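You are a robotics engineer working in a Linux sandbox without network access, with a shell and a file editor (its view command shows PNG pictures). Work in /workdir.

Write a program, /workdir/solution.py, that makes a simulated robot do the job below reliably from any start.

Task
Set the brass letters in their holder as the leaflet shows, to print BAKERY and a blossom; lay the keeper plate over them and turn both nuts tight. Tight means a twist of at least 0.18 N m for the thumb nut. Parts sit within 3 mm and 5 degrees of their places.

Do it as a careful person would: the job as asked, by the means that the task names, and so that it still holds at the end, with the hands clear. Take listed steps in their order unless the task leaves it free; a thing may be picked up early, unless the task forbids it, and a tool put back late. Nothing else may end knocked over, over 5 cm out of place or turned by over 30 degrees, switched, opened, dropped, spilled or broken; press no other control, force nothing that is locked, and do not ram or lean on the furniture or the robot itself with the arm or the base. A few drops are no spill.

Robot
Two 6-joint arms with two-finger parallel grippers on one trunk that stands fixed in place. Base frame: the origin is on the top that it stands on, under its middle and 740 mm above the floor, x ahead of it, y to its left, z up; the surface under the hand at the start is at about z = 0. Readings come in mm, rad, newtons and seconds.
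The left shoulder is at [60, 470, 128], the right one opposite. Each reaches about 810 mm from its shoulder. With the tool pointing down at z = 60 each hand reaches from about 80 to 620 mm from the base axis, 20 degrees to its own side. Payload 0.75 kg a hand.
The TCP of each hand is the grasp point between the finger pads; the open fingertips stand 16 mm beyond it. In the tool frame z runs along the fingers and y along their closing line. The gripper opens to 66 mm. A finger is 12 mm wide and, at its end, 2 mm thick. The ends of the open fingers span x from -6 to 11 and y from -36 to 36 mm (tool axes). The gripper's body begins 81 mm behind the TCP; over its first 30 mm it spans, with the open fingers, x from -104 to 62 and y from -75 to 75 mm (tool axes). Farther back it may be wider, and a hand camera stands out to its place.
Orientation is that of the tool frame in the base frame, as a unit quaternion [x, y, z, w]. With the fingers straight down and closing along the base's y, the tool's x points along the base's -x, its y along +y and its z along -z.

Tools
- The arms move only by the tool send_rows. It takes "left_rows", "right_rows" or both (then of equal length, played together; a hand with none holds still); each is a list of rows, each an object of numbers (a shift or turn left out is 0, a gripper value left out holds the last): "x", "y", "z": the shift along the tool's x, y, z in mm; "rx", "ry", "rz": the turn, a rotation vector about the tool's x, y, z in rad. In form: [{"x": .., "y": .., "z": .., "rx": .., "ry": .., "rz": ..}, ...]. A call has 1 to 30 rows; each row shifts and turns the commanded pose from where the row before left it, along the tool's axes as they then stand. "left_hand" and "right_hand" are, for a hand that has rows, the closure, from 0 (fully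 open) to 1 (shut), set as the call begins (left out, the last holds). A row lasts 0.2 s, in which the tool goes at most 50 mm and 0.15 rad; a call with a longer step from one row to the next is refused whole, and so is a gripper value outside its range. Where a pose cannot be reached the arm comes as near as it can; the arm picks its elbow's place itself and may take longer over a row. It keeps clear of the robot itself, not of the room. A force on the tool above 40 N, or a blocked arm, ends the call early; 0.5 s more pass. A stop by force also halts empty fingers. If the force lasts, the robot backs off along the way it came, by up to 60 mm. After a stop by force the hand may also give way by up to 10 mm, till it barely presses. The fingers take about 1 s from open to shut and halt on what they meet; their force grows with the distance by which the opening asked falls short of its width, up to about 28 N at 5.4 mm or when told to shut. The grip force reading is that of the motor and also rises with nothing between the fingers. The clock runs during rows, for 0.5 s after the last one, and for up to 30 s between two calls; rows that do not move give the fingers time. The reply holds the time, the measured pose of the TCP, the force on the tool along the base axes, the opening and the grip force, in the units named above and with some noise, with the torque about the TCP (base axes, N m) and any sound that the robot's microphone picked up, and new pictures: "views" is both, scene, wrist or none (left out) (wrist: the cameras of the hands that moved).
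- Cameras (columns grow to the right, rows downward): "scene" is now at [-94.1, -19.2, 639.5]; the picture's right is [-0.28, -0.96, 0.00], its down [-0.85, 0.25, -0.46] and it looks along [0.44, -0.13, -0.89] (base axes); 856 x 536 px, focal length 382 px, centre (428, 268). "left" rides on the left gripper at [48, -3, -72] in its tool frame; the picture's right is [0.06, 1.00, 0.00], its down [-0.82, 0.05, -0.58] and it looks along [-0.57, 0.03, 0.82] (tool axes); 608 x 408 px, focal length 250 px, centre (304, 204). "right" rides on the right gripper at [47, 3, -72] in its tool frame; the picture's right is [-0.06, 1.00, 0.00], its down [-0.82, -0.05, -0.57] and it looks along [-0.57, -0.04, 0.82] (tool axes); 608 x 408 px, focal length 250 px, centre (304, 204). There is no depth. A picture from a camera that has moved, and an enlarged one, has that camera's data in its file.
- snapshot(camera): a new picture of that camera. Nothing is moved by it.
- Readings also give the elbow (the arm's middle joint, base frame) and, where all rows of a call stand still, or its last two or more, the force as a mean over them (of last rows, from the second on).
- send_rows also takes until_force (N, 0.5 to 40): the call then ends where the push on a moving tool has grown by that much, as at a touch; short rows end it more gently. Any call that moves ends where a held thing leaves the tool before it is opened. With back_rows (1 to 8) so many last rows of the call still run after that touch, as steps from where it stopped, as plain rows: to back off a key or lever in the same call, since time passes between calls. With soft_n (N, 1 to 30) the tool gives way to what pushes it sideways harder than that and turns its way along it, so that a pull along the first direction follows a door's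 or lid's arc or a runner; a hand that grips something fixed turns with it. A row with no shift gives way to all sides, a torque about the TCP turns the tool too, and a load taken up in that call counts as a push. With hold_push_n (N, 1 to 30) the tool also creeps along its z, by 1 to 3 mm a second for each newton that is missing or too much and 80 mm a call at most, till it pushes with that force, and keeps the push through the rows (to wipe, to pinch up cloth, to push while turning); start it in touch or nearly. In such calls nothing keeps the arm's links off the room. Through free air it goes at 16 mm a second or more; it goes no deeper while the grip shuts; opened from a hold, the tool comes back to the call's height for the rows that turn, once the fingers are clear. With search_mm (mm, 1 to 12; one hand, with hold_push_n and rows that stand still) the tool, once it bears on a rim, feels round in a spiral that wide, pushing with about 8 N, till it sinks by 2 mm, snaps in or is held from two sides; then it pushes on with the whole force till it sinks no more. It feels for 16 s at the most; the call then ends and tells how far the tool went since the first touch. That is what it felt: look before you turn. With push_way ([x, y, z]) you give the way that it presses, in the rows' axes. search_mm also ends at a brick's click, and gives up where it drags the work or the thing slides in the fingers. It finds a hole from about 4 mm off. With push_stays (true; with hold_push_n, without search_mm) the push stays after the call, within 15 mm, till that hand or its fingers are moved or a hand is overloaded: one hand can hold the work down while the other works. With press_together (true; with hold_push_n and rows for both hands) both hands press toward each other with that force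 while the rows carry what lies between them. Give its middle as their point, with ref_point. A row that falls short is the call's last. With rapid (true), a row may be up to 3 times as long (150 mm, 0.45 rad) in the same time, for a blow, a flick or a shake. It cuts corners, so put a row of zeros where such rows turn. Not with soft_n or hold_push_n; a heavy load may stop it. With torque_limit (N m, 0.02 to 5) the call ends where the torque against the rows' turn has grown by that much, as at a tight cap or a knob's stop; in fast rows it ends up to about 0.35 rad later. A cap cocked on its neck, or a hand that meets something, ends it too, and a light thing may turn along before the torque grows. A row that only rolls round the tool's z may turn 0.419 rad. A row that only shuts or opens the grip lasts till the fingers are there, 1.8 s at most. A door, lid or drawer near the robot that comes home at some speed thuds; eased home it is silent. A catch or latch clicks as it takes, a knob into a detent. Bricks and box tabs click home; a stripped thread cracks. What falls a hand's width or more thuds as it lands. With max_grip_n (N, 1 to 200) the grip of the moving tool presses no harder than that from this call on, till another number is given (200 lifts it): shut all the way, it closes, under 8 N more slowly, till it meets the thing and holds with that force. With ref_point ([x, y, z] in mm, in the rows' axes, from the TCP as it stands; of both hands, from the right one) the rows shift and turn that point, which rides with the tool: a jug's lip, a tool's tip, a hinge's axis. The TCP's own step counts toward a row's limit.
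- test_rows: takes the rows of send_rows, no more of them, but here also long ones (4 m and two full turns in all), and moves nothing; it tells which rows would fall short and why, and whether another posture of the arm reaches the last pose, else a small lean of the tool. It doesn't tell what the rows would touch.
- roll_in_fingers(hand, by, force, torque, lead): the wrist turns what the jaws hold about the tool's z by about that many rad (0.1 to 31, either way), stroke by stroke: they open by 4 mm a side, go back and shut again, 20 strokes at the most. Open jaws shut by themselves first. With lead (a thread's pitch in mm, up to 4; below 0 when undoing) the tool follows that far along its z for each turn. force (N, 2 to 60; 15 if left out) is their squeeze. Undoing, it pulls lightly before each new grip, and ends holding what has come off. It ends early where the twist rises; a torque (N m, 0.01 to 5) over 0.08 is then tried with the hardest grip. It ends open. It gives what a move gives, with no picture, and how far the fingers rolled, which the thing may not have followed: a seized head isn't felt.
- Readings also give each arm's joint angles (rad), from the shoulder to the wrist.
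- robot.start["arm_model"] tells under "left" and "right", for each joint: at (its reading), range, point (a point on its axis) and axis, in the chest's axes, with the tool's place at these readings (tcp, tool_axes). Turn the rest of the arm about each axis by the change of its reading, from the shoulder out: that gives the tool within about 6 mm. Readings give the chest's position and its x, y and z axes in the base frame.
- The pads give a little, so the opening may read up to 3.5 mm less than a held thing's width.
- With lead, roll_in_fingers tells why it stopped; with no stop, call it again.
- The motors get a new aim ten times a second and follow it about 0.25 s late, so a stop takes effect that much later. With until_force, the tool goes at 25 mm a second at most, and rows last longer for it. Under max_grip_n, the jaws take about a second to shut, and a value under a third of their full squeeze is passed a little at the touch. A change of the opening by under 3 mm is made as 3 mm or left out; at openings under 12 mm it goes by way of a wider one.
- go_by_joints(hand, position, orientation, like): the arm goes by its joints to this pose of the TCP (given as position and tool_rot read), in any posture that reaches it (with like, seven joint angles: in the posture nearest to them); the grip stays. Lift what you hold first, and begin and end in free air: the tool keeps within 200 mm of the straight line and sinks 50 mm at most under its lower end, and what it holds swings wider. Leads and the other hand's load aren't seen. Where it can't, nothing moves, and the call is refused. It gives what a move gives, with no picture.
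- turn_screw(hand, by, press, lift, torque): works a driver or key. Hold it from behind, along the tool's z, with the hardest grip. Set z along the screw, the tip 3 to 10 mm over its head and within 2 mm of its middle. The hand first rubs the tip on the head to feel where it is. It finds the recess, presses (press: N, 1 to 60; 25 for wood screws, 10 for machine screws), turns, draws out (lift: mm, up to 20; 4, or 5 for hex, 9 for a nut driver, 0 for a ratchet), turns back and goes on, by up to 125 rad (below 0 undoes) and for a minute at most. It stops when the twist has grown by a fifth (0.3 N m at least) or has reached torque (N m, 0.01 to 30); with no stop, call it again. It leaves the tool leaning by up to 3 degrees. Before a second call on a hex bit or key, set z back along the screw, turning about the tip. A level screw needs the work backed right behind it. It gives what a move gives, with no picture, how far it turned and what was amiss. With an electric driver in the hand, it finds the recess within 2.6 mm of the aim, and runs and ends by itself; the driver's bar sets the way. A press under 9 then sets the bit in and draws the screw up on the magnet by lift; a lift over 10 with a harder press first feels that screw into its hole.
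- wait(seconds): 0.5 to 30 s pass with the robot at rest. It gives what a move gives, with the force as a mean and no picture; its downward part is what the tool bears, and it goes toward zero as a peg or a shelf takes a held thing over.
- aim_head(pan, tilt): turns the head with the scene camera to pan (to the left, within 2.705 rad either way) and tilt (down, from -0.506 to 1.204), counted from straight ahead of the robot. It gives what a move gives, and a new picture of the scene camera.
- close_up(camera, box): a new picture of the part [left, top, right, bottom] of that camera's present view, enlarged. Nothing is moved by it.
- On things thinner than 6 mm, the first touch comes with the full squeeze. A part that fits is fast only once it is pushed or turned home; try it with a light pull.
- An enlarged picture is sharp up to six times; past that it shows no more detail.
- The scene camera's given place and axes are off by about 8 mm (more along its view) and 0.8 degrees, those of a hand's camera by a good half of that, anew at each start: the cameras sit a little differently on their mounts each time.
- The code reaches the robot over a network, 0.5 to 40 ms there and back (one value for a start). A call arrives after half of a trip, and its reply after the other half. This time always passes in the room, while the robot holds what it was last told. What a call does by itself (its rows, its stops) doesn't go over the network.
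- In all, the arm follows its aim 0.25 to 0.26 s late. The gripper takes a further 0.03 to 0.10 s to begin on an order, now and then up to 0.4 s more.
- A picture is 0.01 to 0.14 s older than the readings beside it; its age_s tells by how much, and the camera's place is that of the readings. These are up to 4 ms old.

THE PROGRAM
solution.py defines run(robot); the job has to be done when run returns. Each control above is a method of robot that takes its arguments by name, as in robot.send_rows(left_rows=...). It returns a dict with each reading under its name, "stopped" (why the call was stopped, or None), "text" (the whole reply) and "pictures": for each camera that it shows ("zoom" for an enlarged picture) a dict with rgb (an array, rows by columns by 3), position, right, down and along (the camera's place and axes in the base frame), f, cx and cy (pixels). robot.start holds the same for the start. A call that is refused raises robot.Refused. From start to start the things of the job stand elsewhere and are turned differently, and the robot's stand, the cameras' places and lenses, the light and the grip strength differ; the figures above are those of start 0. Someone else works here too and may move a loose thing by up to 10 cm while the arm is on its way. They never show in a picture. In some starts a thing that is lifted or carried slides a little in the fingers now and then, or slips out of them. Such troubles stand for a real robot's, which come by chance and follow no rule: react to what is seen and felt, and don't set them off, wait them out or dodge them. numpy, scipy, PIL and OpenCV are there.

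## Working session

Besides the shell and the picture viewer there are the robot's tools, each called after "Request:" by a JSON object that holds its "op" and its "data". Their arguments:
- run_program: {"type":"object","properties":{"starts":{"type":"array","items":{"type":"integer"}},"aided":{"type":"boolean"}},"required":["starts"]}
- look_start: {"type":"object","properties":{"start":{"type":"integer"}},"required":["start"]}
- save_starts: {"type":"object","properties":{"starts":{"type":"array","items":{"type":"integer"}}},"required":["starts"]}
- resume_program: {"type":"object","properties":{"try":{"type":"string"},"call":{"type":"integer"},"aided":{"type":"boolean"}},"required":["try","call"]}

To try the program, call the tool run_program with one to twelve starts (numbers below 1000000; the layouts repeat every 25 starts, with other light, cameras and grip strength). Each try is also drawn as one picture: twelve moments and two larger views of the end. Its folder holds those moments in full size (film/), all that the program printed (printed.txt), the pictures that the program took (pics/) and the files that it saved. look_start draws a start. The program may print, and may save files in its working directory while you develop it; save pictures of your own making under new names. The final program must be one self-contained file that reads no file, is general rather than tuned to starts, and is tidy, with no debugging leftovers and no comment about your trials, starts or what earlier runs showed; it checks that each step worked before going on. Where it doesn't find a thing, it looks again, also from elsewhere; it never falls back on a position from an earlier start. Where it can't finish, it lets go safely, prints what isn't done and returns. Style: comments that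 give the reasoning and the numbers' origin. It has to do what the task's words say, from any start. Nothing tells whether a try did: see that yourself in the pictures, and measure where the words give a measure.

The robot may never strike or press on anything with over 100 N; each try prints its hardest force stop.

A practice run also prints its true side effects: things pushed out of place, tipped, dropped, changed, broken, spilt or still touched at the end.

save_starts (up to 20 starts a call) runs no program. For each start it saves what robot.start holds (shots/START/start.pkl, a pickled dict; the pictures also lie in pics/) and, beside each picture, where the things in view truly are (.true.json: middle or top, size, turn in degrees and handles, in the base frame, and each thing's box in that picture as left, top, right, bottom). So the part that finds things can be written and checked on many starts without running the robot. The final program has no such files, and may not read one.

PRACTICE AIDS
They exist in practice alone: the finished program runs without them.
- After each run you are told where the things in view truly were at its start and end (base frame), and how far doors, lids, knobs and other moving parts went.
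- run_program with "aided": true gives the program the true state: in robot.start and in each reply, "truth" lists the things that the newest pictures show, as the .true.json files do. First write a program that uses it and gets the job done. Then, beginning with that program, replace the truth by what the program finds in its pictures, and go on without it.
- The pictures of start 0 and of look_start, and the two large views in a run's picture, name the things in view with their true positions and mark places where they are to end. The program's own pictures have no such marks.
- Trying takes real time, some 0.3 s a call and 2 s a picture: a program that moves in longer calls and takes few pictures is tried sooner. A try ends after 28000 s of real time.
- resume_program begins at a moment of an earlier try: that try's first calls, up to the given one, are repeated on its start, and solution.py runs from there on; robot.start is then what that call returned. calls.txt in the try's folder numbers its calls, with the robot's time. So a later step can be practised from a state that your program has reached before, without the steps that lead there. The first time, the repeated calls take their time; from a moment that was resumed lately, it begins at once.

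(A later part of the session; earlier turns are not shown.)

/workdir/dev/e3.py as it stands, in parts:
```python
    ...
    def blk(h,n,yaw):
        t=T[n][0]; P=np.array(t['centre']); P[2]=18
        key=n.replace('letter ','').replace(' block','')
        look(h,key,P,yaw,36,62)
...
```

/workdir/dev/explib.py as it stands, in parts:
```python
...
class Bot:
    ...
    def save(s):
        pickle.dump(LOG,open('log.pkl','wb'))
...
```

View /workdir/pics/m.png

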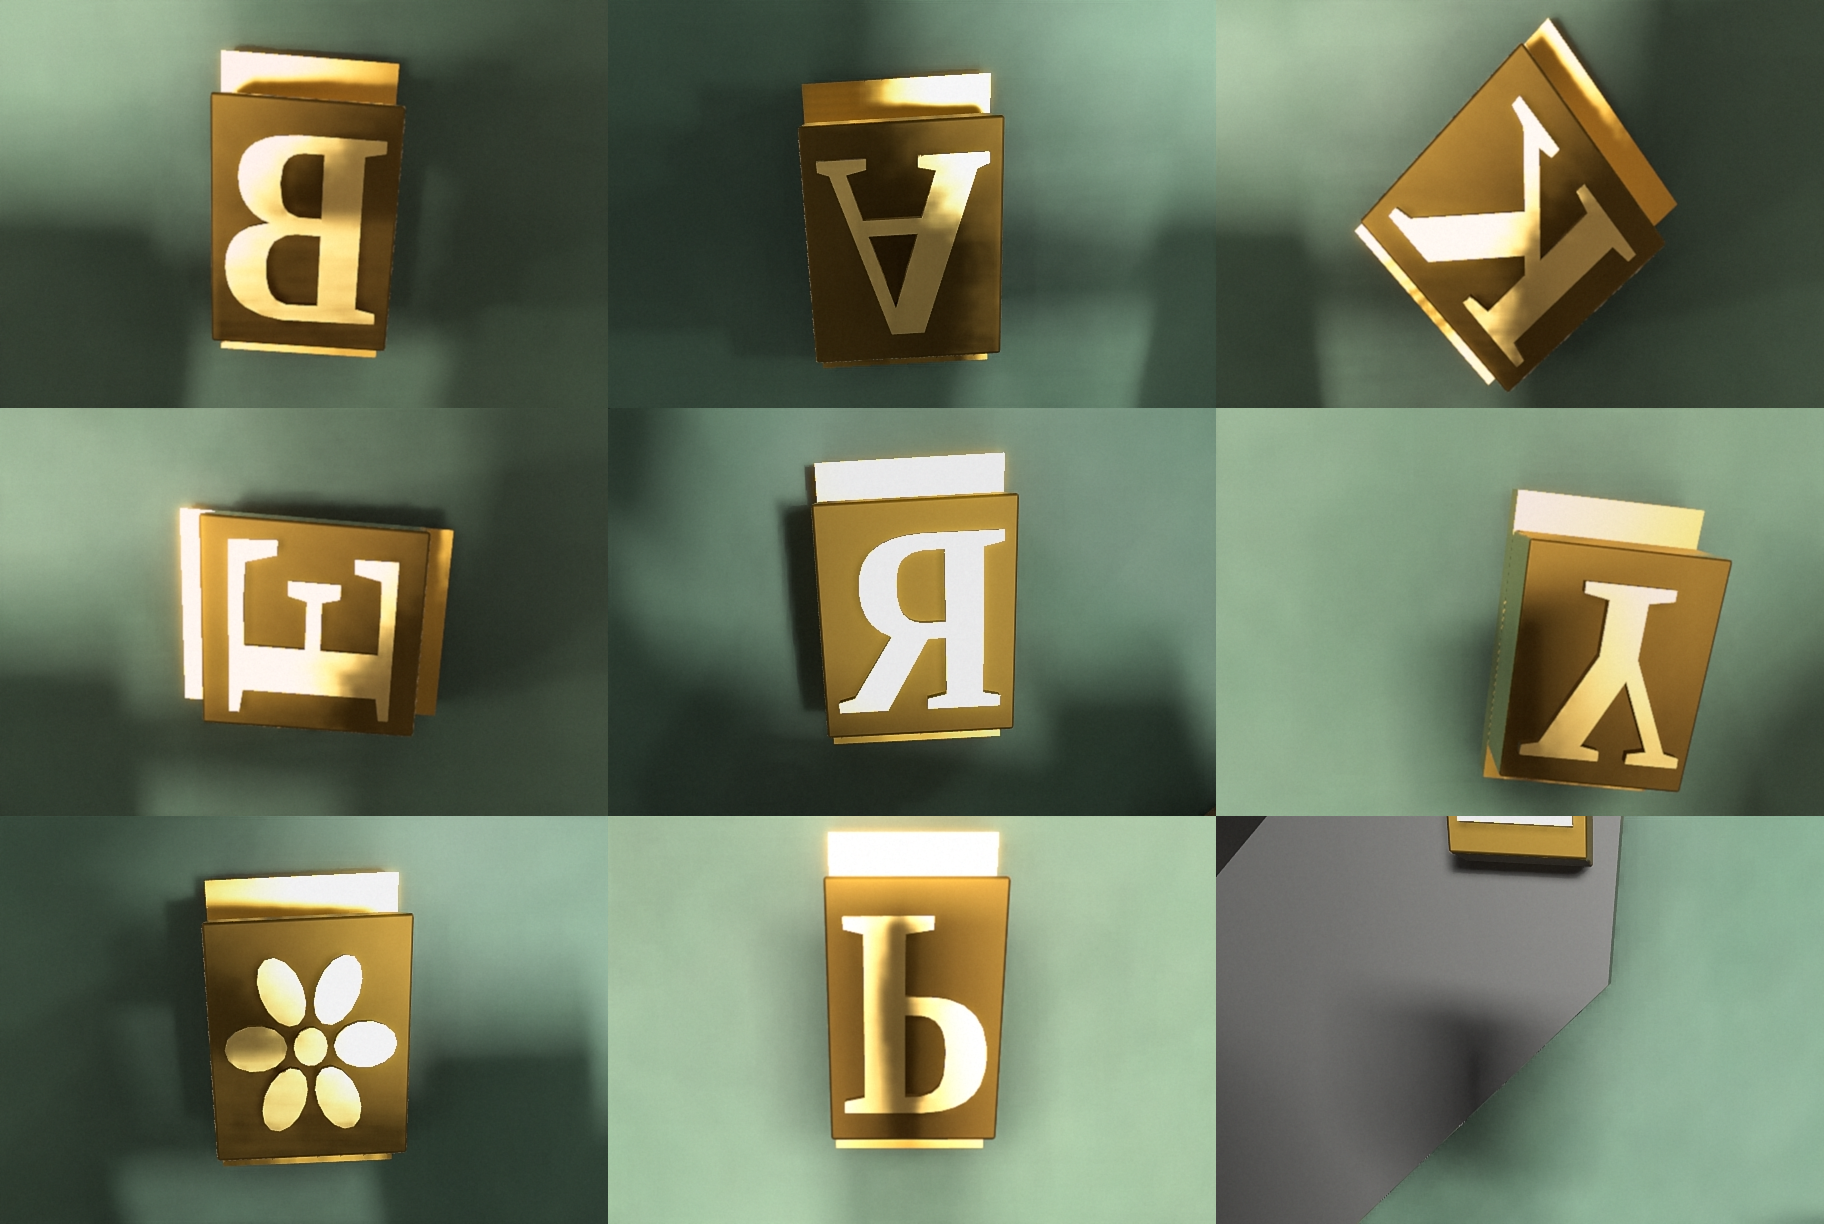

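View /workdir/pics/m2.png

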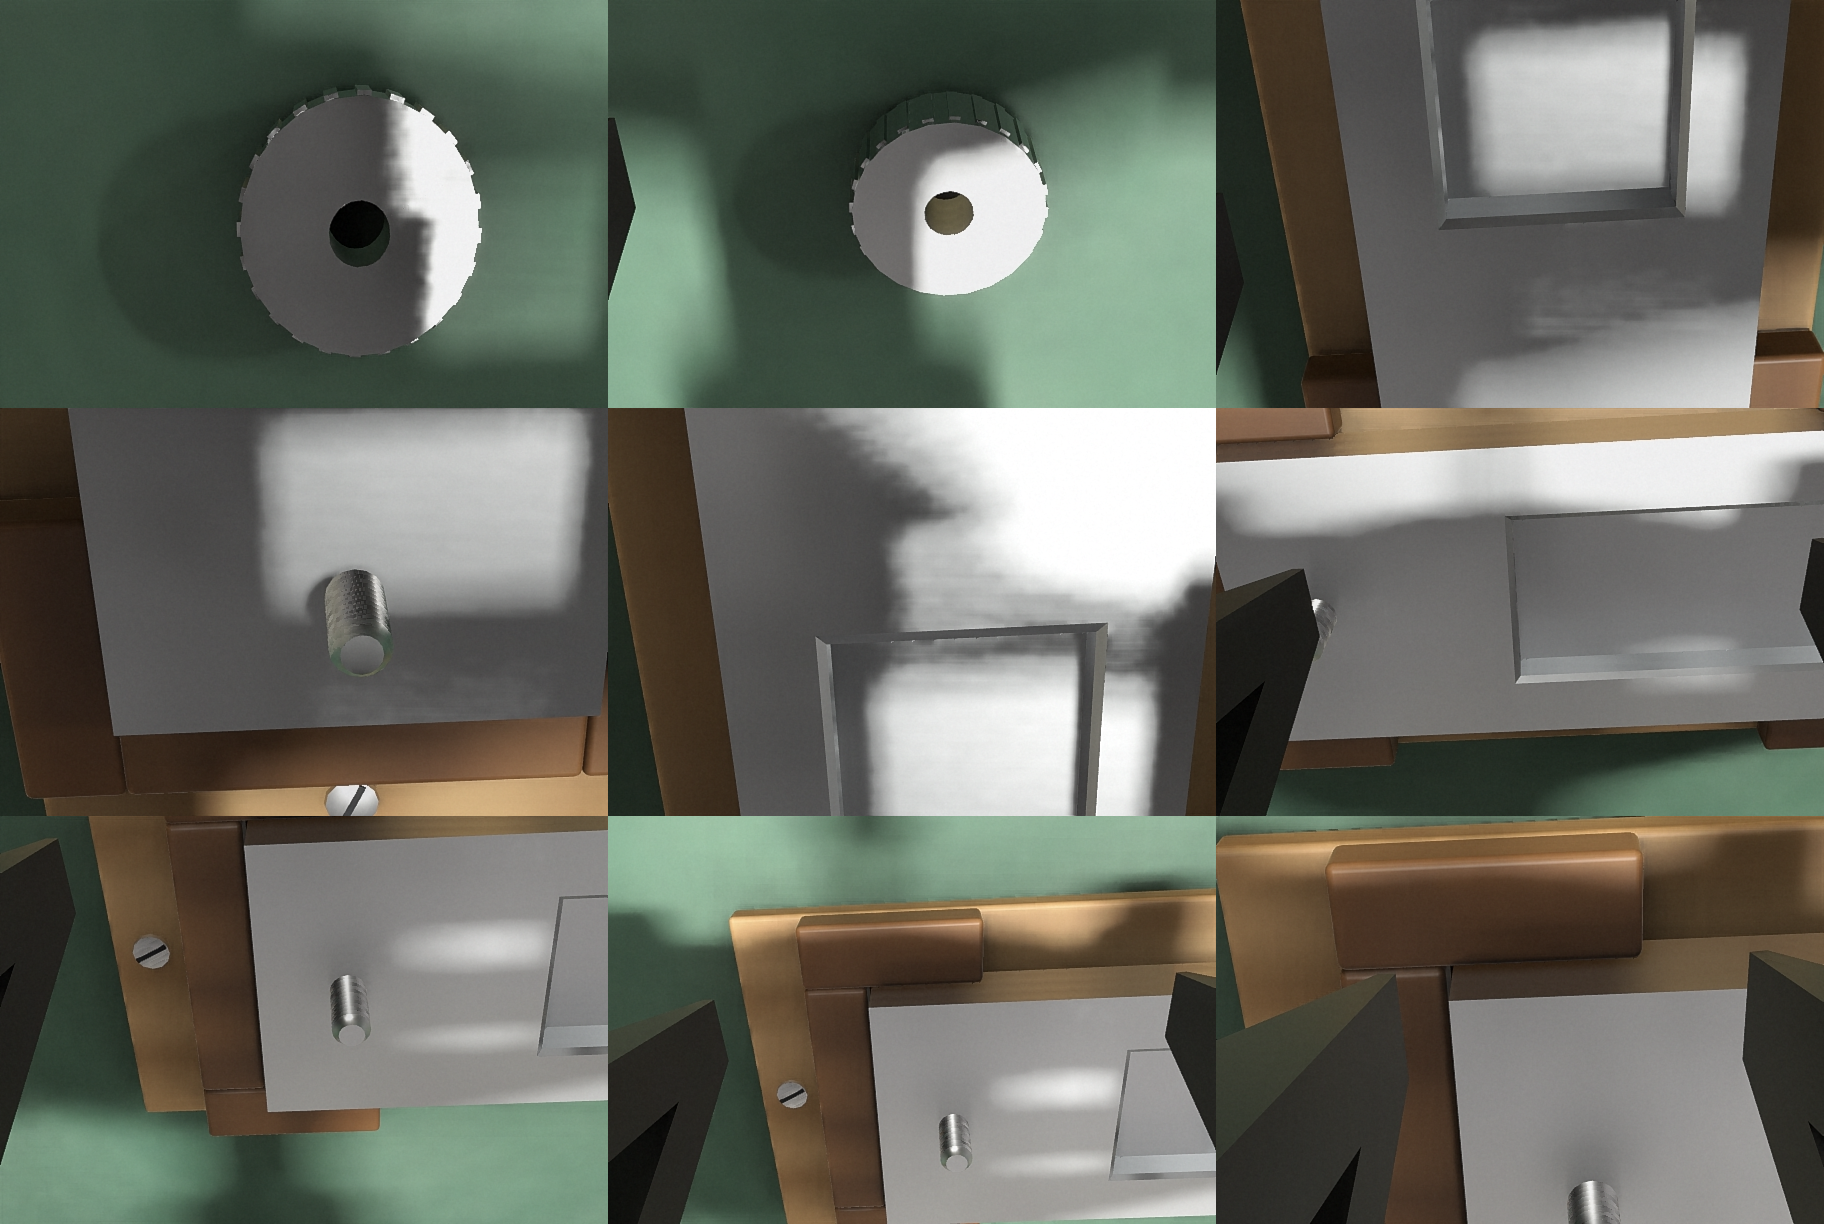

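View /workdir/pics/m.png

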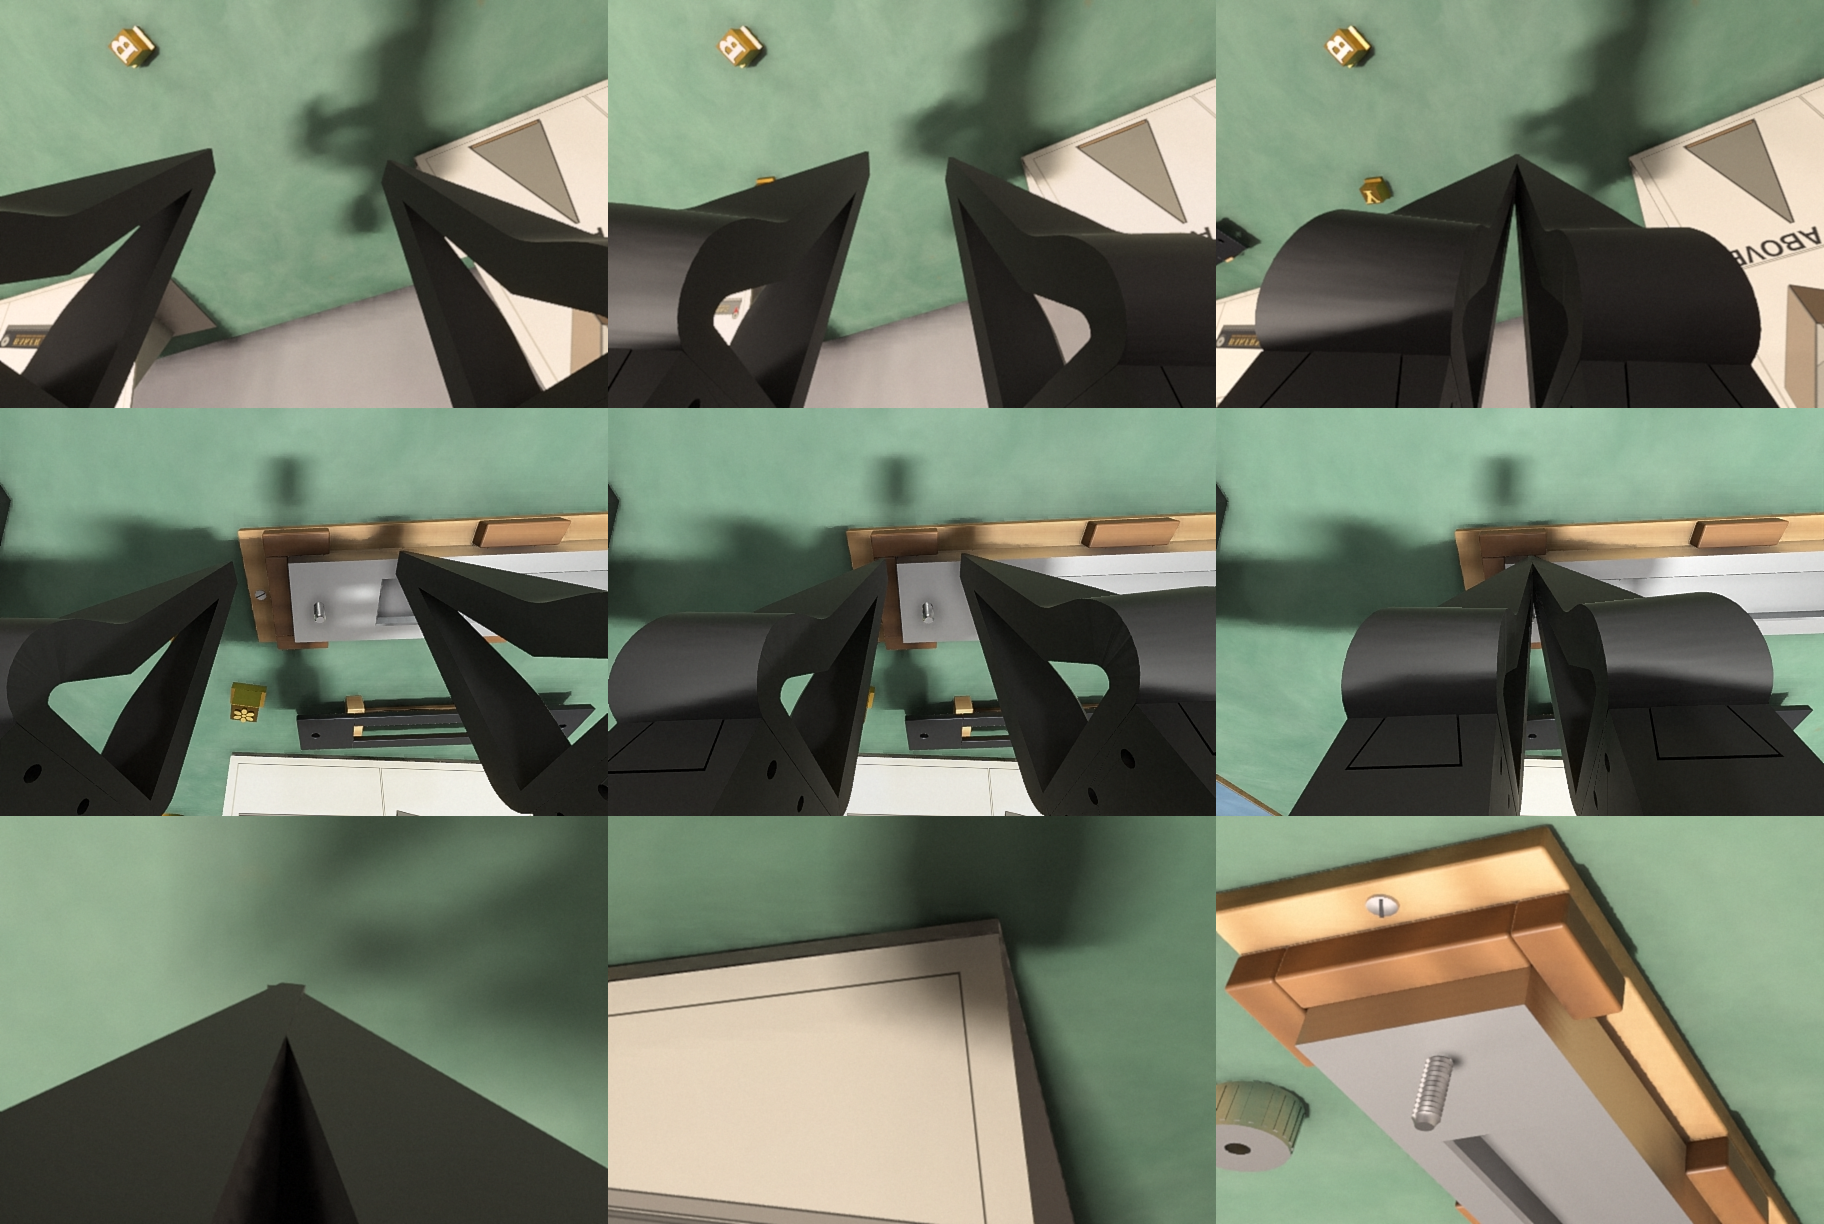

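```bash
cd /workdir
cat > dev/vcore.py <<'E'
import numpy as np
import cv2
from scipy.spatial.transform import Rotation as Rot

def pose(p=(0, 0, 0), R=None):
    T = np.eye(4); T[:3, 3] = p
    if R is not None: T[:3, :3] = R
    return T
def turn(v): return Rot.from_rotvec(np.array(v, float)).as_matrix()
def turn_z(a): return turn([0, 0, a])
def rotvec(R): return Rot.from_matrix(R).as_rotvec()
def carry(T, P): return np.asarray(P, float) @ T[:3, :3].T + T[:3, 3]
inv = np.linalg.inv

class View:
    def __init__(self, pic):
        self.rgb = np.asarray(pic['rgb'])
        u, _, vt = np.linalg.svd(np.array([pic['right'], pic['down'], pic['along']], float).T)
        self.T = pose(pic['position'], u @ vt)
        self.f, self.c = float(pic['f']), np.array([pic['cx'], pic['cy']], float) - 0.5
        self.log = np.log(self.rgb.astype(np.float32) + 8)
        self.h, self.w = self.rgb.shape[:2]
        self._g = {}
    def project(self, P):
        Q = (np.asarray(P, float) - self.T[:3, 3]) @ self.T[:3, :3]
        return self.c + self.f * Q[..., :2] / np.maximum(Q[..., 2:], 1e-3)
    def on_plane(self, uv, T):
        uv = np.asarray(uv, float)
        C = inv(T) @ self.T
        d = np.concatenate([(uv - self.c) / self.f, np.ones(uv.shape[:-1] + (1,))], -1) @ C[:3, :3].T
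        return C[:3, 3] - d * (C[2, 3] / d[..., 2:])
    def flat(self, img, T, half, res):
        x = np.arange(-round(half[0] * res), round(half[0] * res) + 1) / res
        y = np.arange(-round(half[1] * res), round(half[1] * res) + 1) / res
        X, Y = np.meshgrid(x, y)
        uv = self.project(carry(T, np.stack([X, Y, 0 * X], -1))).astype(np.float32)
        return cv2.remap(img, uv[..., 0], uv[..., 1], cv2.INTER_LINEAR, borderMode=cv2.BORDER_REPLICATE)
    def grad(self, s):
        if s not in self._g:
            b = cv2.GaussianBlur(self.log, (0, 0), s)
            k = s * 2.5 / 8
            self._g[s] = cv2.Sobel(b, -1, 1, 0) * k, cv2.Sobel(b, -1, 0, 1) * k
        return self._g[s]
E
cat > dev/geo2.py <<'E'
exec(open('dev/vcore.py').read())
import pickle
from scipy.optimize import least_squares
np.set_printoptions(precision=2,suppress=True,linewidth=200)
pics=pickle.load(open('runs/007_start10/pics.pkl','rb'))
def line(v,a,b,rng=3.0,trim=0.1):
    a=np.array(a,float);b=np.array(b,float); t=np.linspace(trim,1-trim,60)[:,None]; P=a+(b-a)*t
    n=np.array([-(b-a)[1],(b-a)[0]]);n/=np.linalg.norm(n)
    d=np.arange(-rng,rng+.01,0.25); S=(P[:,None]+d[None,:,None]*n).astype(np.float32)
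    gx,gy=v.grad(1.0); g=np.linalg.norm(cv2.remap(gx*n[0]+gy*n[1],S[...,0],S[...,1],cv2.INTER_CUBIC),axis=2)
    return P+d[g.argmax(1)][:,None]*n
# corners in order (-x,+y),(+x,+y),(+x,-y),(-x,-y) of the block's frame (glyph upright), flange edges: +y, -y
C={'b':([(212,93),(404,106),(389,351),(213,341)],[(221,50),(399,64)],[(221,348),(376,357)],18),
'a':([(392,352),(209,362),(191,125),(395,116)],None,[(383,73),(195,85)],20),
'k':([(306,44),(449,243),(293,391),(146,222)],[(333,18),(461,204)],[(139,230),(273,385)],21),
'e':([(429,125),(412,328),(204,312),(201,106)],[(453,123),(435,307)],[(180,100),(185,290)],17),
'r':([(205,96),(410,86),(404,320),(220,328)],[(207,56),(396,45)],[(226,336),(391,327)],20),
'y':([(463,383),(284,367),(312,131),(515,153)],None,[(488,103),(302,82)],20),
'blossom':([(203,107),(413,97),(406,336),(217,343)],[(205,65),(398,56)],None,20),
'p':([(387,323),(224,322),(217,62),(402,62)],[(374,332),(228,332)],[(391,15),(220,16)],17)}
V={k:View(pics[k]) for k in C}
# each observation: points on a 3D line
obs={}
for k,(c,fp,fm,w) in C.items():
    v=V[k]; o=[]
    for i in range(4): o.append((i,line(v,c[i],c[(i+1)%4])))
    for j,f,s in ((4,fp,1),(5,fm,-1)):
        if f is None: continue
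        o.append((j,line(v,*f)))
        # flange side edges
        ci=(c[0],c[1]) if s>0 else (c[3],c[2])
        for m in (0,1):
            a=np.array(f[m],float); dirv=np.array(c[3-m] if s>0 else c[m],float)-np.array(ci[m],float); dirv/=np.linalg.norm(dirv)
            gap=(np.array(ci[m])-a)@dirv
            if gap>14: o.append((6+m,line(v,a,a+dirv*min(gap,24),2.5,0.15)))
    obs[k]=o
def lines(w,L,h):
    c=np.array([(-w/2,L/2,0),(w/2,L/2,0),(w/2,-L/2,0),(-w/2,-L/2,0)])
    f=np.array([(-w/2,14,-h),(w/2,14,-h),(w/2,-14,-h),(-w/2,-14,-h)])
    return [(c[i],c[(i+1)%4]) for i in range(4)]+[(f[0],f[1]),(f[2],f[3]),(f[0],f[3]),(f[1],f[2])]
x0=[22,16]; K=list(C)
for k in K:
    P=V[k].on_plane(np.array(C[k][0]),pose((0,0,22)))+[0,0,22]; e=P[1]-P[0]+P[2]-P[3]
    x0+=[C[k][3],*P.mean(0),0,0,np.arctan2(e[1],e[0])]
def Tk(x,i): q=x[2+7*i:9+7*i]; return q[0],pose(q[1:4],turn([q[4],q[5],0])@turn_z(q[6]))
def res(x):
    r=[]
    for i,k in enumerate(K):
        w,T=Tk(x,i); Ls=lines(w,x[0],x[1])
        for j,pts in obs[k]:
            a,b=V[k].project(carry(T,np.array(Ls[j]))); n=np.array([-(b-a)[1],(b-a)[0]]);n/=np.linalg.norm(n)
            r.append((pts-a)@n)
    return np.concatenate(r)
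s=least_squares(res,x0,loss='soft_l1',f_scale=0.5); x=s.x
print('L,h',x[:2],np.median(abs(s.fun)))
out={}
for i,k in enumerate(K):
    w,T=Tk(x,i); print(k,round(w,2),T[:3,3],np.degrees(x[6+7*i:9+7*i])); out[k]=(w,T)
pickle.dump((x[:2],out),open('dev/blk0.pkl','wb'))
E
python3 dev/geo2.py
```

```text
L,h [21.29 12.49] 0.1771329173133261
b 17.96 [196.75 288.38  20.07] [-0.24  0.6   9.89]
a 19.81 [  29.71 -155.     14.67] [ 0.38 -1.16 10.21]
k 21.09 [ 76.24 205.79  19.72] [  0.11   1.02 -45.4 ]
e 17.44 [ 92.14 159.96  19.57] [  0.89   1.32 -87.32]
r 20.05 [ 189.86 -293.68   14.59] [ -0.93  -1.32 139.91]
y 19.61 [274.79 148.53  20.56] [  -2.68    2.37 -111.58]
blossom 20.16 [ 253.43 -268.96   14.66] [ -0.49  -1.04 164.65]
p 16.66 [64.43 78.12 21.28] [ -0.92   2.31 -86.51]
```

```bash
cd /workdir; cat > dev/geo3.py <<'E'
exec(open('dev/vcore.py').read())
import pickle
from PIL import Image
pics=pickle.load(open('runs/007_start10/pics.pkl','rb'))
(L,h),blk=pickle.load(open('dev/blk0.pkl','rb'))
res=16; tiles=[];tiles2=[]; G={}
for k,(w,T) in blk.items():
    v=View(pics[k]); Tg=T@pose((0,0,1.0))
    f=v.flat(v.rgb.astype(np.float32),Tg,(11,11.5),res)
    f=cv2.GaussianBlur(f,(0,0),0.7)
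    ratio=(f[...,2]+2)/(f[...,0]+2)
    inside=np.zeros(ratio.shape,bool); cy,cx=np.array(ratio.shape)//2
    inside[cy-int(9.8*res):cy+int(9.8*res),cx-int((w/2-0.5)*res):cx+int((w/2-0.5)*res)]=1
    tiles.append(np.flipud(f).astype(np.uint8)); tiles2.append(np.flipud(np.repeat((np.clip(ratio,0,1)*255*1.0)[...,None],3,2)).astype(np.uint8))
im=np.vstack([np.hstack(tiles[:4]),np.hstack(tiles2[:4]),np.hstack(tiles[4:]),np.hstack(tiles2[4:])])
Image.fromarray(im).save('pics/m.png')
E
python3 dev/geo3.py
```

```text
(no output)
```

View /workdir/pics/m.png

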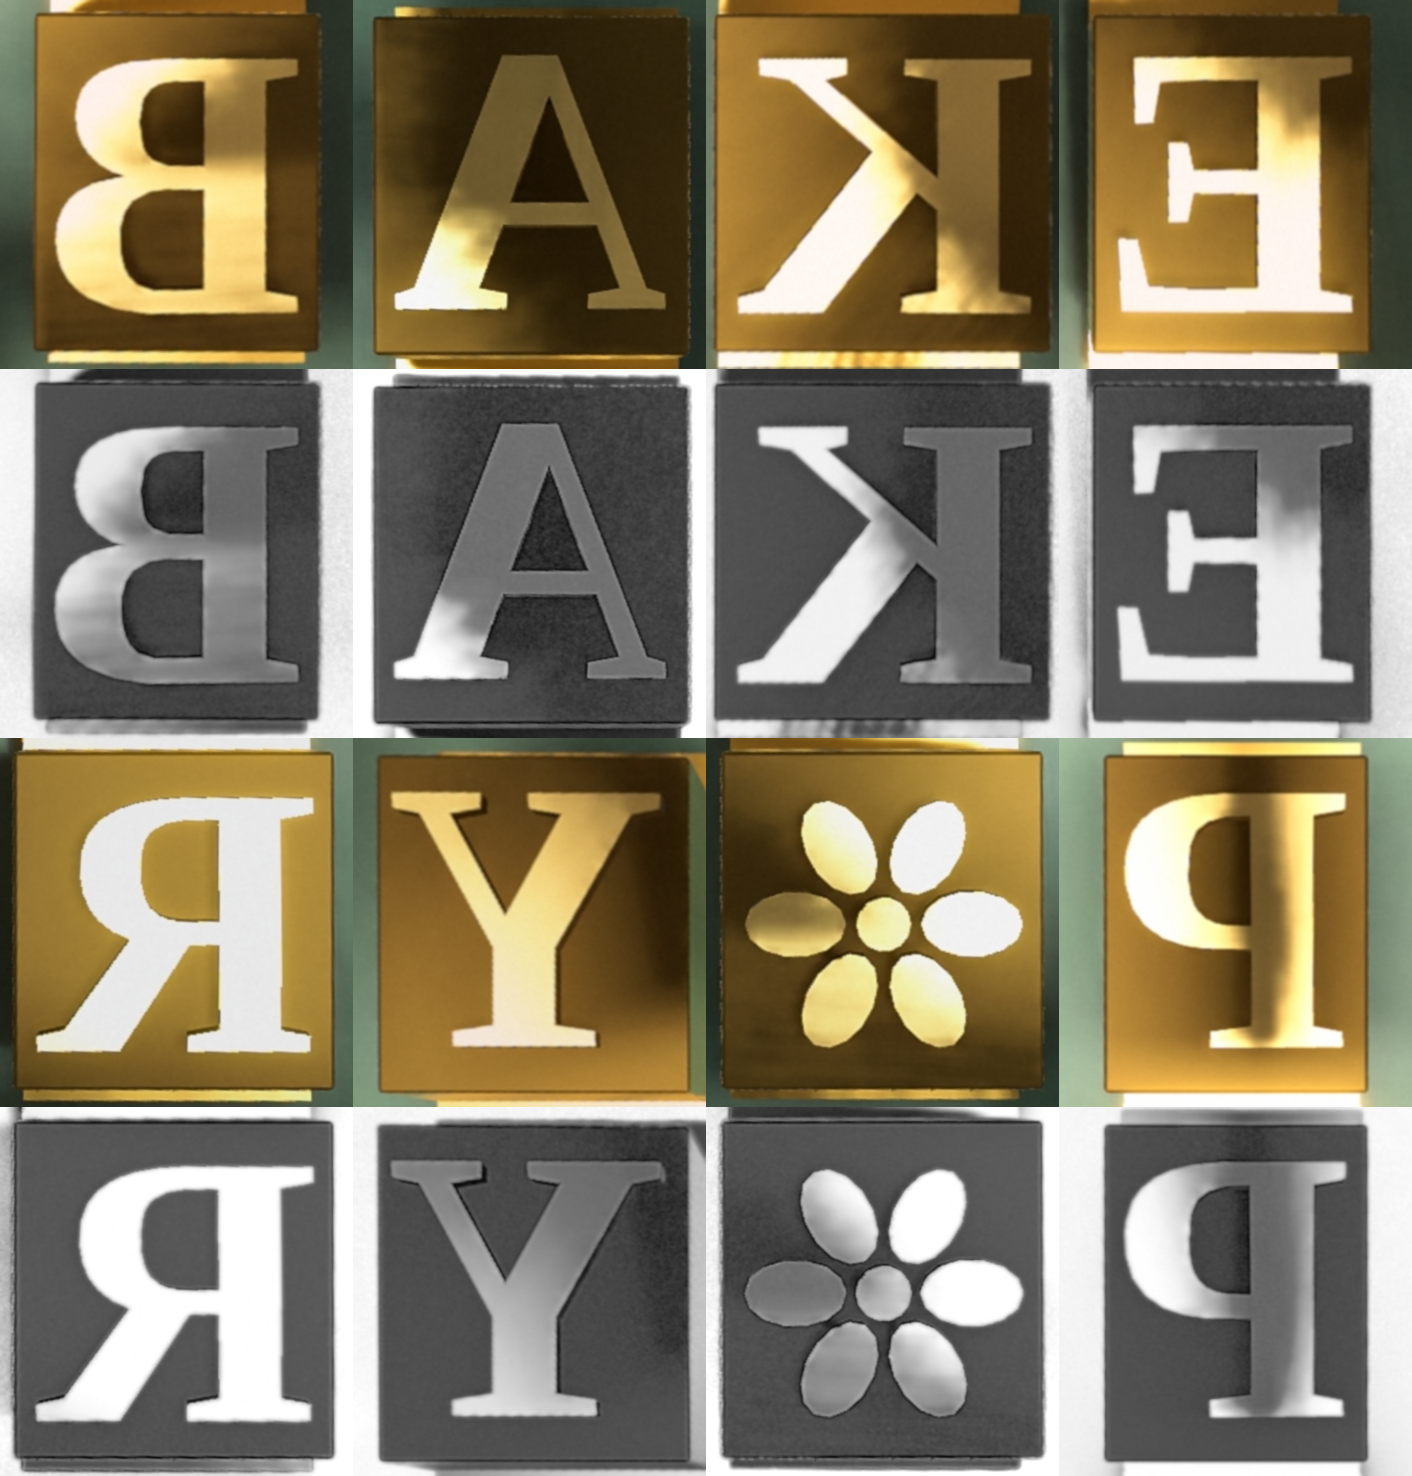

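```bash
cd /workdir; cat > dev/geo4.py <<'E'
exec(open('dev/vcore.py').read())
import pickle
from PIL import Image
from scipy.ndimage import map_coordinates
pics=pickle.load(open('runs/007_start10/pics.pkl','rb'))
(L,h),blk=pickle.load(open('dev/blk0.pkl','rb'))
res=32; tiles=[]; G={}
for k,(w,T) in blk.items():
    if k=='blossom': continue
    v=View(pics[k]); Tg=T@pose((0,0,1.7))
    f=v.flat(v.rgb.astype(np.float32),Tg,(11,11.5),res)
    f=cv2.GaussianBlur(f,(0,0),1.5)
    ratio=(f[...,2]+2)/(f[...,0]+2)
    cy,cx=np.array(ratio.shape)//2
    inside=np.zeros(ratio.shape,bool); inside[cy-int(8.6*res):cy+int(8.6*res),cx-int((w/2-0.8)*res):cx+int((w/2-0.8)*res)]=1
    m=((ratio>0.405)&inside).astype(np.uint8)
    m=cv2.morphologyEx(cv2.morphologyEx(m,cv2.MORPH_OPEN,np.ones((5,5))),cv2.MORPH_CLOSE,np.ones((3,3)))
    cs,hi=cv2.findContours(m,cv2.RETR_CCOMP,cv2.CHAIN_APPROX_NONE)
    lum=np.sqrt(f.sum(2)); gy,gx=np.gradient(cv2.GaussianBlur(f.sum(2),(0,0),1.0))
    polys=[]
    for c in cs:
        if cv2.contourArea(c)<2*res*res: continue
        c=c[:,0].astype(float)
        t=np.roll(c,-4,0)-np.roll(c,4,0); n=np.stack([t[:,1],-t[:,0]],1); n/=np.linalg.norm(n,axis=1)[:,None]+1e-9
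        d=np.arange(-5,5.1,.5); S=c[:,None]+d[None,:,None]*n[:,None]
        g=abs(map_coordinates(gx,[S[...,1],S[...,0]],order=1)*n[:,:1]+map_coordinates(gy,[S[...,1],S[...,0]],order=1)*n[:,1:])
        dd=(g**4*d).sum(1)/(g**4).sum(1); c=c+dd[:,None]*n
        ap=cv2.approxPolyDP(c.astype(np.float32)[:,None],4.0,True)[:,0]
        idx=[int(np.argmin(np.linalg.norm(c-a,axis=1))) for a in ap]
        # drop tiny edges, fit a line to each, intersect neighbours
        idx=[i for j,i in enumerate(idx) if np.linalg.norm(c[i]-c[idx[j-1]])>9]
        lines=[]
        for j in range(len(idx)):
            a,b=idx[j],idx[(j+1)%len(idx)]; seg=np.roll(c,-a,0)[:(b-a)%len(c)+1]; q=max(1,min(5,len(seg)//4)); seg=seg[q:-q]
            mu=seg.mean(0); nn=np.linalg.svd(seg-mu)[2][1]; lines.append((nn,nn@mu))
        P=[]
        for j in range(len(idx)):
            A=np.array([lines[j-1][0],lines[j][0]]); bb=np.array([lines[j-1][1],lines[j][1]])
            P.append(np.linalg.solve(A.T@A+0.01*np.eye(2),A.T@bb+0.01*c[idx[j]]))
        polys.append((np.array(P)-[cx,cy])/res)
    polys.sort(key=lambda p:-abs(cv2.contourArea(p.astype(np.float32))))
    lo,hi_=polys[0].min(0),polys[0].max(0); print(k,w,np.round((lo+hi_)/2,2),np.round(hi_-lo,2),[len(p) for p in polys])
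    t=f.astype(np.uint8).copy()
    for p in polys: cv2.polylines(t,[np.int32((p*res+[cx,cy])*16)],True,(255,0,255),1,cv2.LINE_AA,4)
    tiles.append(np.flipud(t)); G[k]=polys
tiles.append(tiles[0]*0)
im=np.vstack([np.hstack(tiles[:4]),np.hstack(tiles[4:])])
Image.fromarray(im).resize((1600,836)).save('pics/m.png'); pickle.dump(G,open('dev/glyph0.pkl','wb'))
E
python3 dev/geo4.py
```

```text
b 17.962684957473193 [ 0.02 -0.03] [15.09 15.87] [25, 9, 9, 42]
a 19.80592980012865 [0.08 0.05] [16.87 15.8 ] [16, 3]
k 21.092716927459712 [ 0.06 -0.03] [18.25 15.87] [200]
e 17.444115492819336 [-0.08 -0.01] [14.56 15.85] [30, 31]
r 20.050886545978724 [-0.14 -0.08] [17.28 15.82] [28, 12]
y 19.609624838688966 [0.   0.09] [16.87 15.8 ] [24]
p 16.66398915082683 [0.01 0.04] [13.73 15.82] [66]
```

View /workdir/pics/m.png

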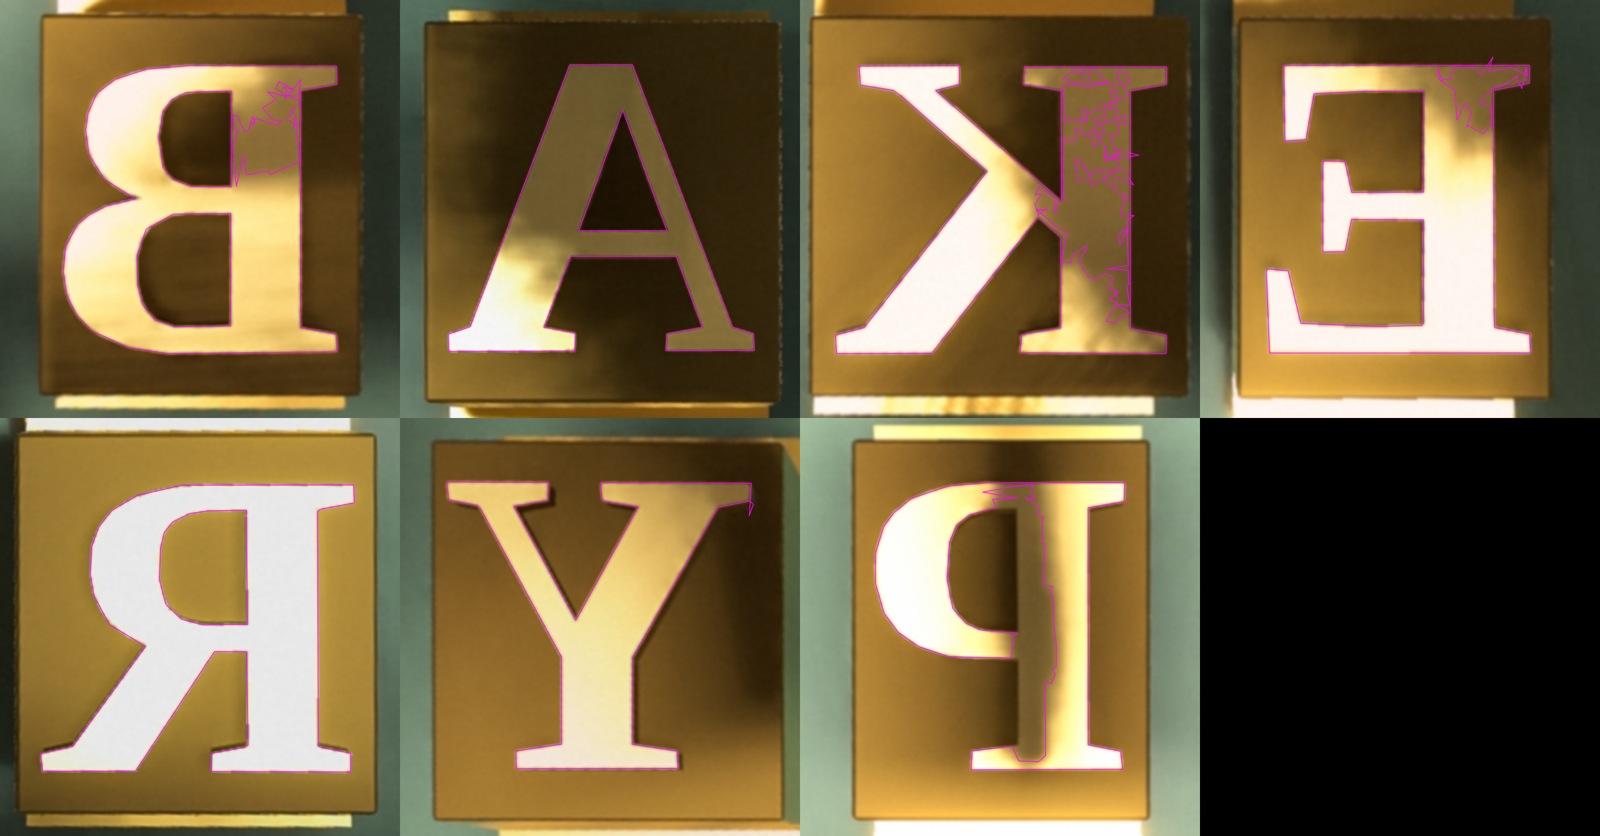

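```bash
cd /workdir; sed -i 's/m=((ratio>0.405)&inside)/m=((ratio>(0.405 if k in "ar" else 0.345))\&inside\&((k!="y")|(ratio>0.42)|(f[...,0]>95)\&(ratio>0.37)\&(f[...,0]<150)\&(np.indices(ratio.shape)[0]>cy+6.6*res)))/' dev/geo4.py; python3 dev/geo4.py
```

```text
b 17.962684957473193 [ 0.01 -0.03] [15.09 15.88] [25, 9, 9]
a 19.80592980012865 [0.08 0.05] [16.87 15.8 ] [16, 3]
k 21.092716927459712 [ 0.05 -0.05] [18.27 15.91] [27]
e 17.444115492819336 [-0.1  -0.04] [14.61 15.92] [30]
r 20.050886545978724 [-0.14 -0.08] [17.28 15.82] [28, 12]
y 19.609624838688966 [-0.05  0.1 ] [16.77 15.8 ] [21]
p 16.66398915082683 [0.   0.04] [13.76 15.84] [21, 10]
```

View /workdir/pics/m.png

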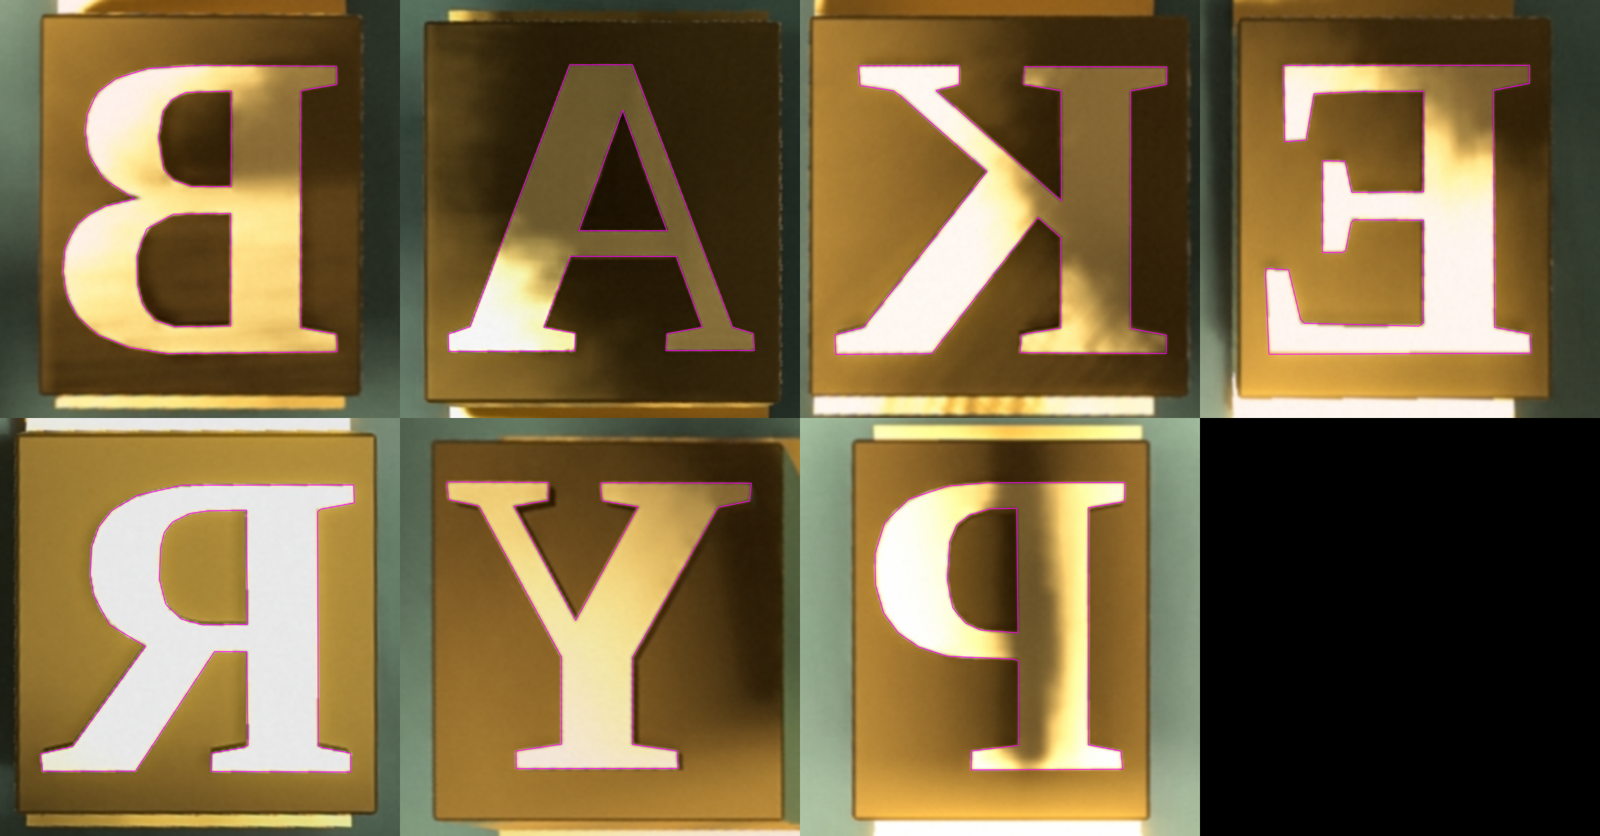

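```bash
cd /workdir; cat > dev/geo5.py <<'E'
import pickle,numpy as np
G=pickle.load(open('dev/glyph0.pkl','rb'))
for k,ps in G.items():
    P=np.vstack(ps); lo,hi=P.min(0),P.max(0)
    # square up: level the cap/base lines, plumb the stems
    hs=[];vs=[]
    for p in ps:
        for a,b in zip(p,np.roll(p,-1,0)):
            d=b-a
            if abs(d[0])>3 and abs(d[1]/d[0])<0.03: hs.append((d[1]/d[0],abs(d[0])))
            if abs(d[1])>3 and abs(d[0]/d[1])<0.03: vs.append((d[0]/d[1],abs(d[1])))
    sh=np.average([x[0] for x in hs],weights=[x[1]**2 for x in hs]); sv=np.average([x[0] for x in vs],weights=[x[1]**2 for x in vs]) if vs else -sh
    A=np.array([[1,-sv],[-sh,1]]); ps=[p@A.T for p in ps]; P=ps[0]
    top=np.median(P[P[:,1]>P[:,1].max()-0.1,1]); bot=np.median(P[P[:,1]<P[:,1].min()+0.1,1])
    c=np.array([(P[:,0].min()+P[:,0].max())/2,(top+bot)/2]); s=16/(top-bot)
    print(k,round(sh,4),round(sv,4),round(s,4),np.round(c,2))
    for p in ps: print('   ',' '.join(f'{x:.2f},{y:.2f}' for x,y in (p-c)*s))
E
python3 dev/geo5.py
```

```text
b 0.005 0.0014 1.0126 [ 0.02 -0.03]
    -6.89,-5.88 -7.46,-4.72 -7.65,-3.41 -7.55,-2.07 -6.89,-0.81 -6.14,-0.21 -5.26,0.22 -3.66,0.61 -5.42,1.78 -6.23,3.12 -6.42,4.40 -6.32,5.35 -5.77,6.55 -4.70,7.34 -2.90,7.89 0.03,8.04 7.59,7.96 7.60,6.94 5.59,6.60 5.59,-6.62 7.58,-6.99 7.65,-7.97 -1.81,-8.03 -3.93,-7.67 -5.69,-6.96
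    -2.54,-6.15 -1.42,-6.53 1.70,-6.50 1.70,-0.22 -1.51,-0.25 -3.00,-1.07 -3.53,-2.53 -3.50,-4.14 -3.21,-5.28
    -1.50,1.67 -0.51,1.29 1.72,1.27 1.72,6.61 -0.82,6.54 -1.59,6.14 -2.09,5.50 -2.33,4.01 -2.05,2.25
a 0.0015 -0.0015 1.015 [0.06 0.07]
    -8.53,-8.02 -8.56,-7.05 -7.34,-6.65 -1.74,8.00 1.76,8.00 7.34,-6.69 8.49,-7.04 8.56,-7.99 3.61,-7.99 3.66,-7.05 5.64,-6.69 4.20,-2.73 -1.71,-2.71 -3.21,-6.67 -1.44,-7.02 -1.49,-8.01
    -1.25,-1.28 3.68,-1.29 1.22,5.46
k -0.0005 -0.0003 1.0111 [ 0.05 -0.05]
    -9.20,-8.05 -9.24,-6.96 -7.67,-6.55 -0.77,2.14 -5.61,6.37 -5.98,6.63 -7.85,6.93 -7.92,8.02 -2.30,8.04 -2.31,6.99 -3.61,6.65 3.37,0.49 3.35,6.64 1.26,7.00 1.32,7.98 9.24,7.97 9.23,7.00 7.22,6.63 7.21,-6.61 9.21,-6.97 9.20,-7.99 1.06,-7.96 1.14,-6.94 3.33,-6.58 3.33,-1.53 2.06,-0.41 -3.85,-8.01
e -0.0001 -0.0026 1.007 [-0.11 -0.03]
    -7.18,-8.03 -7.35,-3.68 -7.32,-3.27 -6.07,-3.34 -5.42,-6.07 -5.21,-6.31 1.13,-6.47 1.40,-6.29 1.42,-0.59 -2.45,-0.57 -2.60,-0.73 -2.91,-2.28 -3.11,-2.39 -4.20,-2.38 -4.17,2.70 -2.92,2.67 -2.56,0.95 1.43,0.98 1.45,6.56 -1.79,6.56 -4.64,6.42 -5.08,3.86 -6.27,3.75 -6.31,8.00 7.32,8.00 7.32,7.00 5.32,6.61 5.34,-6.54 7.31,-6.91 7.35,-7.97
r -0.0004 -0.0055 1.0142 [-0.14 -0.07]
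    8.52,-8.03 0.73,-8.01 0.77,-6.99 2.61,-6.65 2.79,-6.52 2.75,-1.32 2.33,-1.31 0.94,-1.31 -3.50,-7.99 -8.69,-7.99 -8.80,-7.02 -7.00,-6.61 -2.90,-1.02 -4.91,0.21 -5.77,1.81 -5.97,3.04 -5.88,4.56 -5.48,5.65 -4.75,6.57 -3.32,7.42 -0.82,7.99 8.77,8.01 8.80,7.01 6.93,6.66 6.75,6.51 6.71,-6.57 6.89,-6.67 8.52,-6.99
    -0.89,0.50 0.29,0.18 2.81,0.21 2.76,6.10 2.77,6.60 0.62,6.56 -0.40,6.41 -1.36,5.93 -1.82,5.35 -2.04,4.48 -2.11,2.73 -1.76,1.33
y -0.0012 -0.0002 1.0156 [-0.05  0.08]
    -4.64,-8.01 -4.65,-7.03 -2.10,-6.64 -2.10,-1.77 -6.72,6.69 -8.42,7.03 -8.52,8.03 -2.84,8.01 -2.87,7.01 -4.77,6.67 -1.31,0.29 2.20,6.65 0.18,6.98 0.08,7.99 8.52,7.98 8.42,6.98 6.64,6.62 1.86,-1.79 1.86,-6.65 4.36,-7.02 4.41,-7.99
p 0.0036 -0.0024 1.0122 [0.02 0.04]
    -1.64,-8.00 -1.61,-6.95 0.99,-6.64 1.01,-1.93 0.78,-1.84 -2.96,-1.66 -4.54,-1.13 -5.69,-0.34 -6.49,0.75 -6.95,2.34 -6.97,4.09 -6.43,5.80 -5.11,7.11 -2.90,7.83 -0.72,8.01 6.97,7.99 6.94,6.94 4.91,6.59 4.89,-6.63 6.71,-6.99 6.81,-8.00
    0.99,-0.37 0.93,6.58 -0.56,6.56 -1.70,6.21 -2.41,5.67 -2.81,4.73 -2.94,2.58 -2.65,1.04 -1.95,0.20 -1.11,-0.20
```

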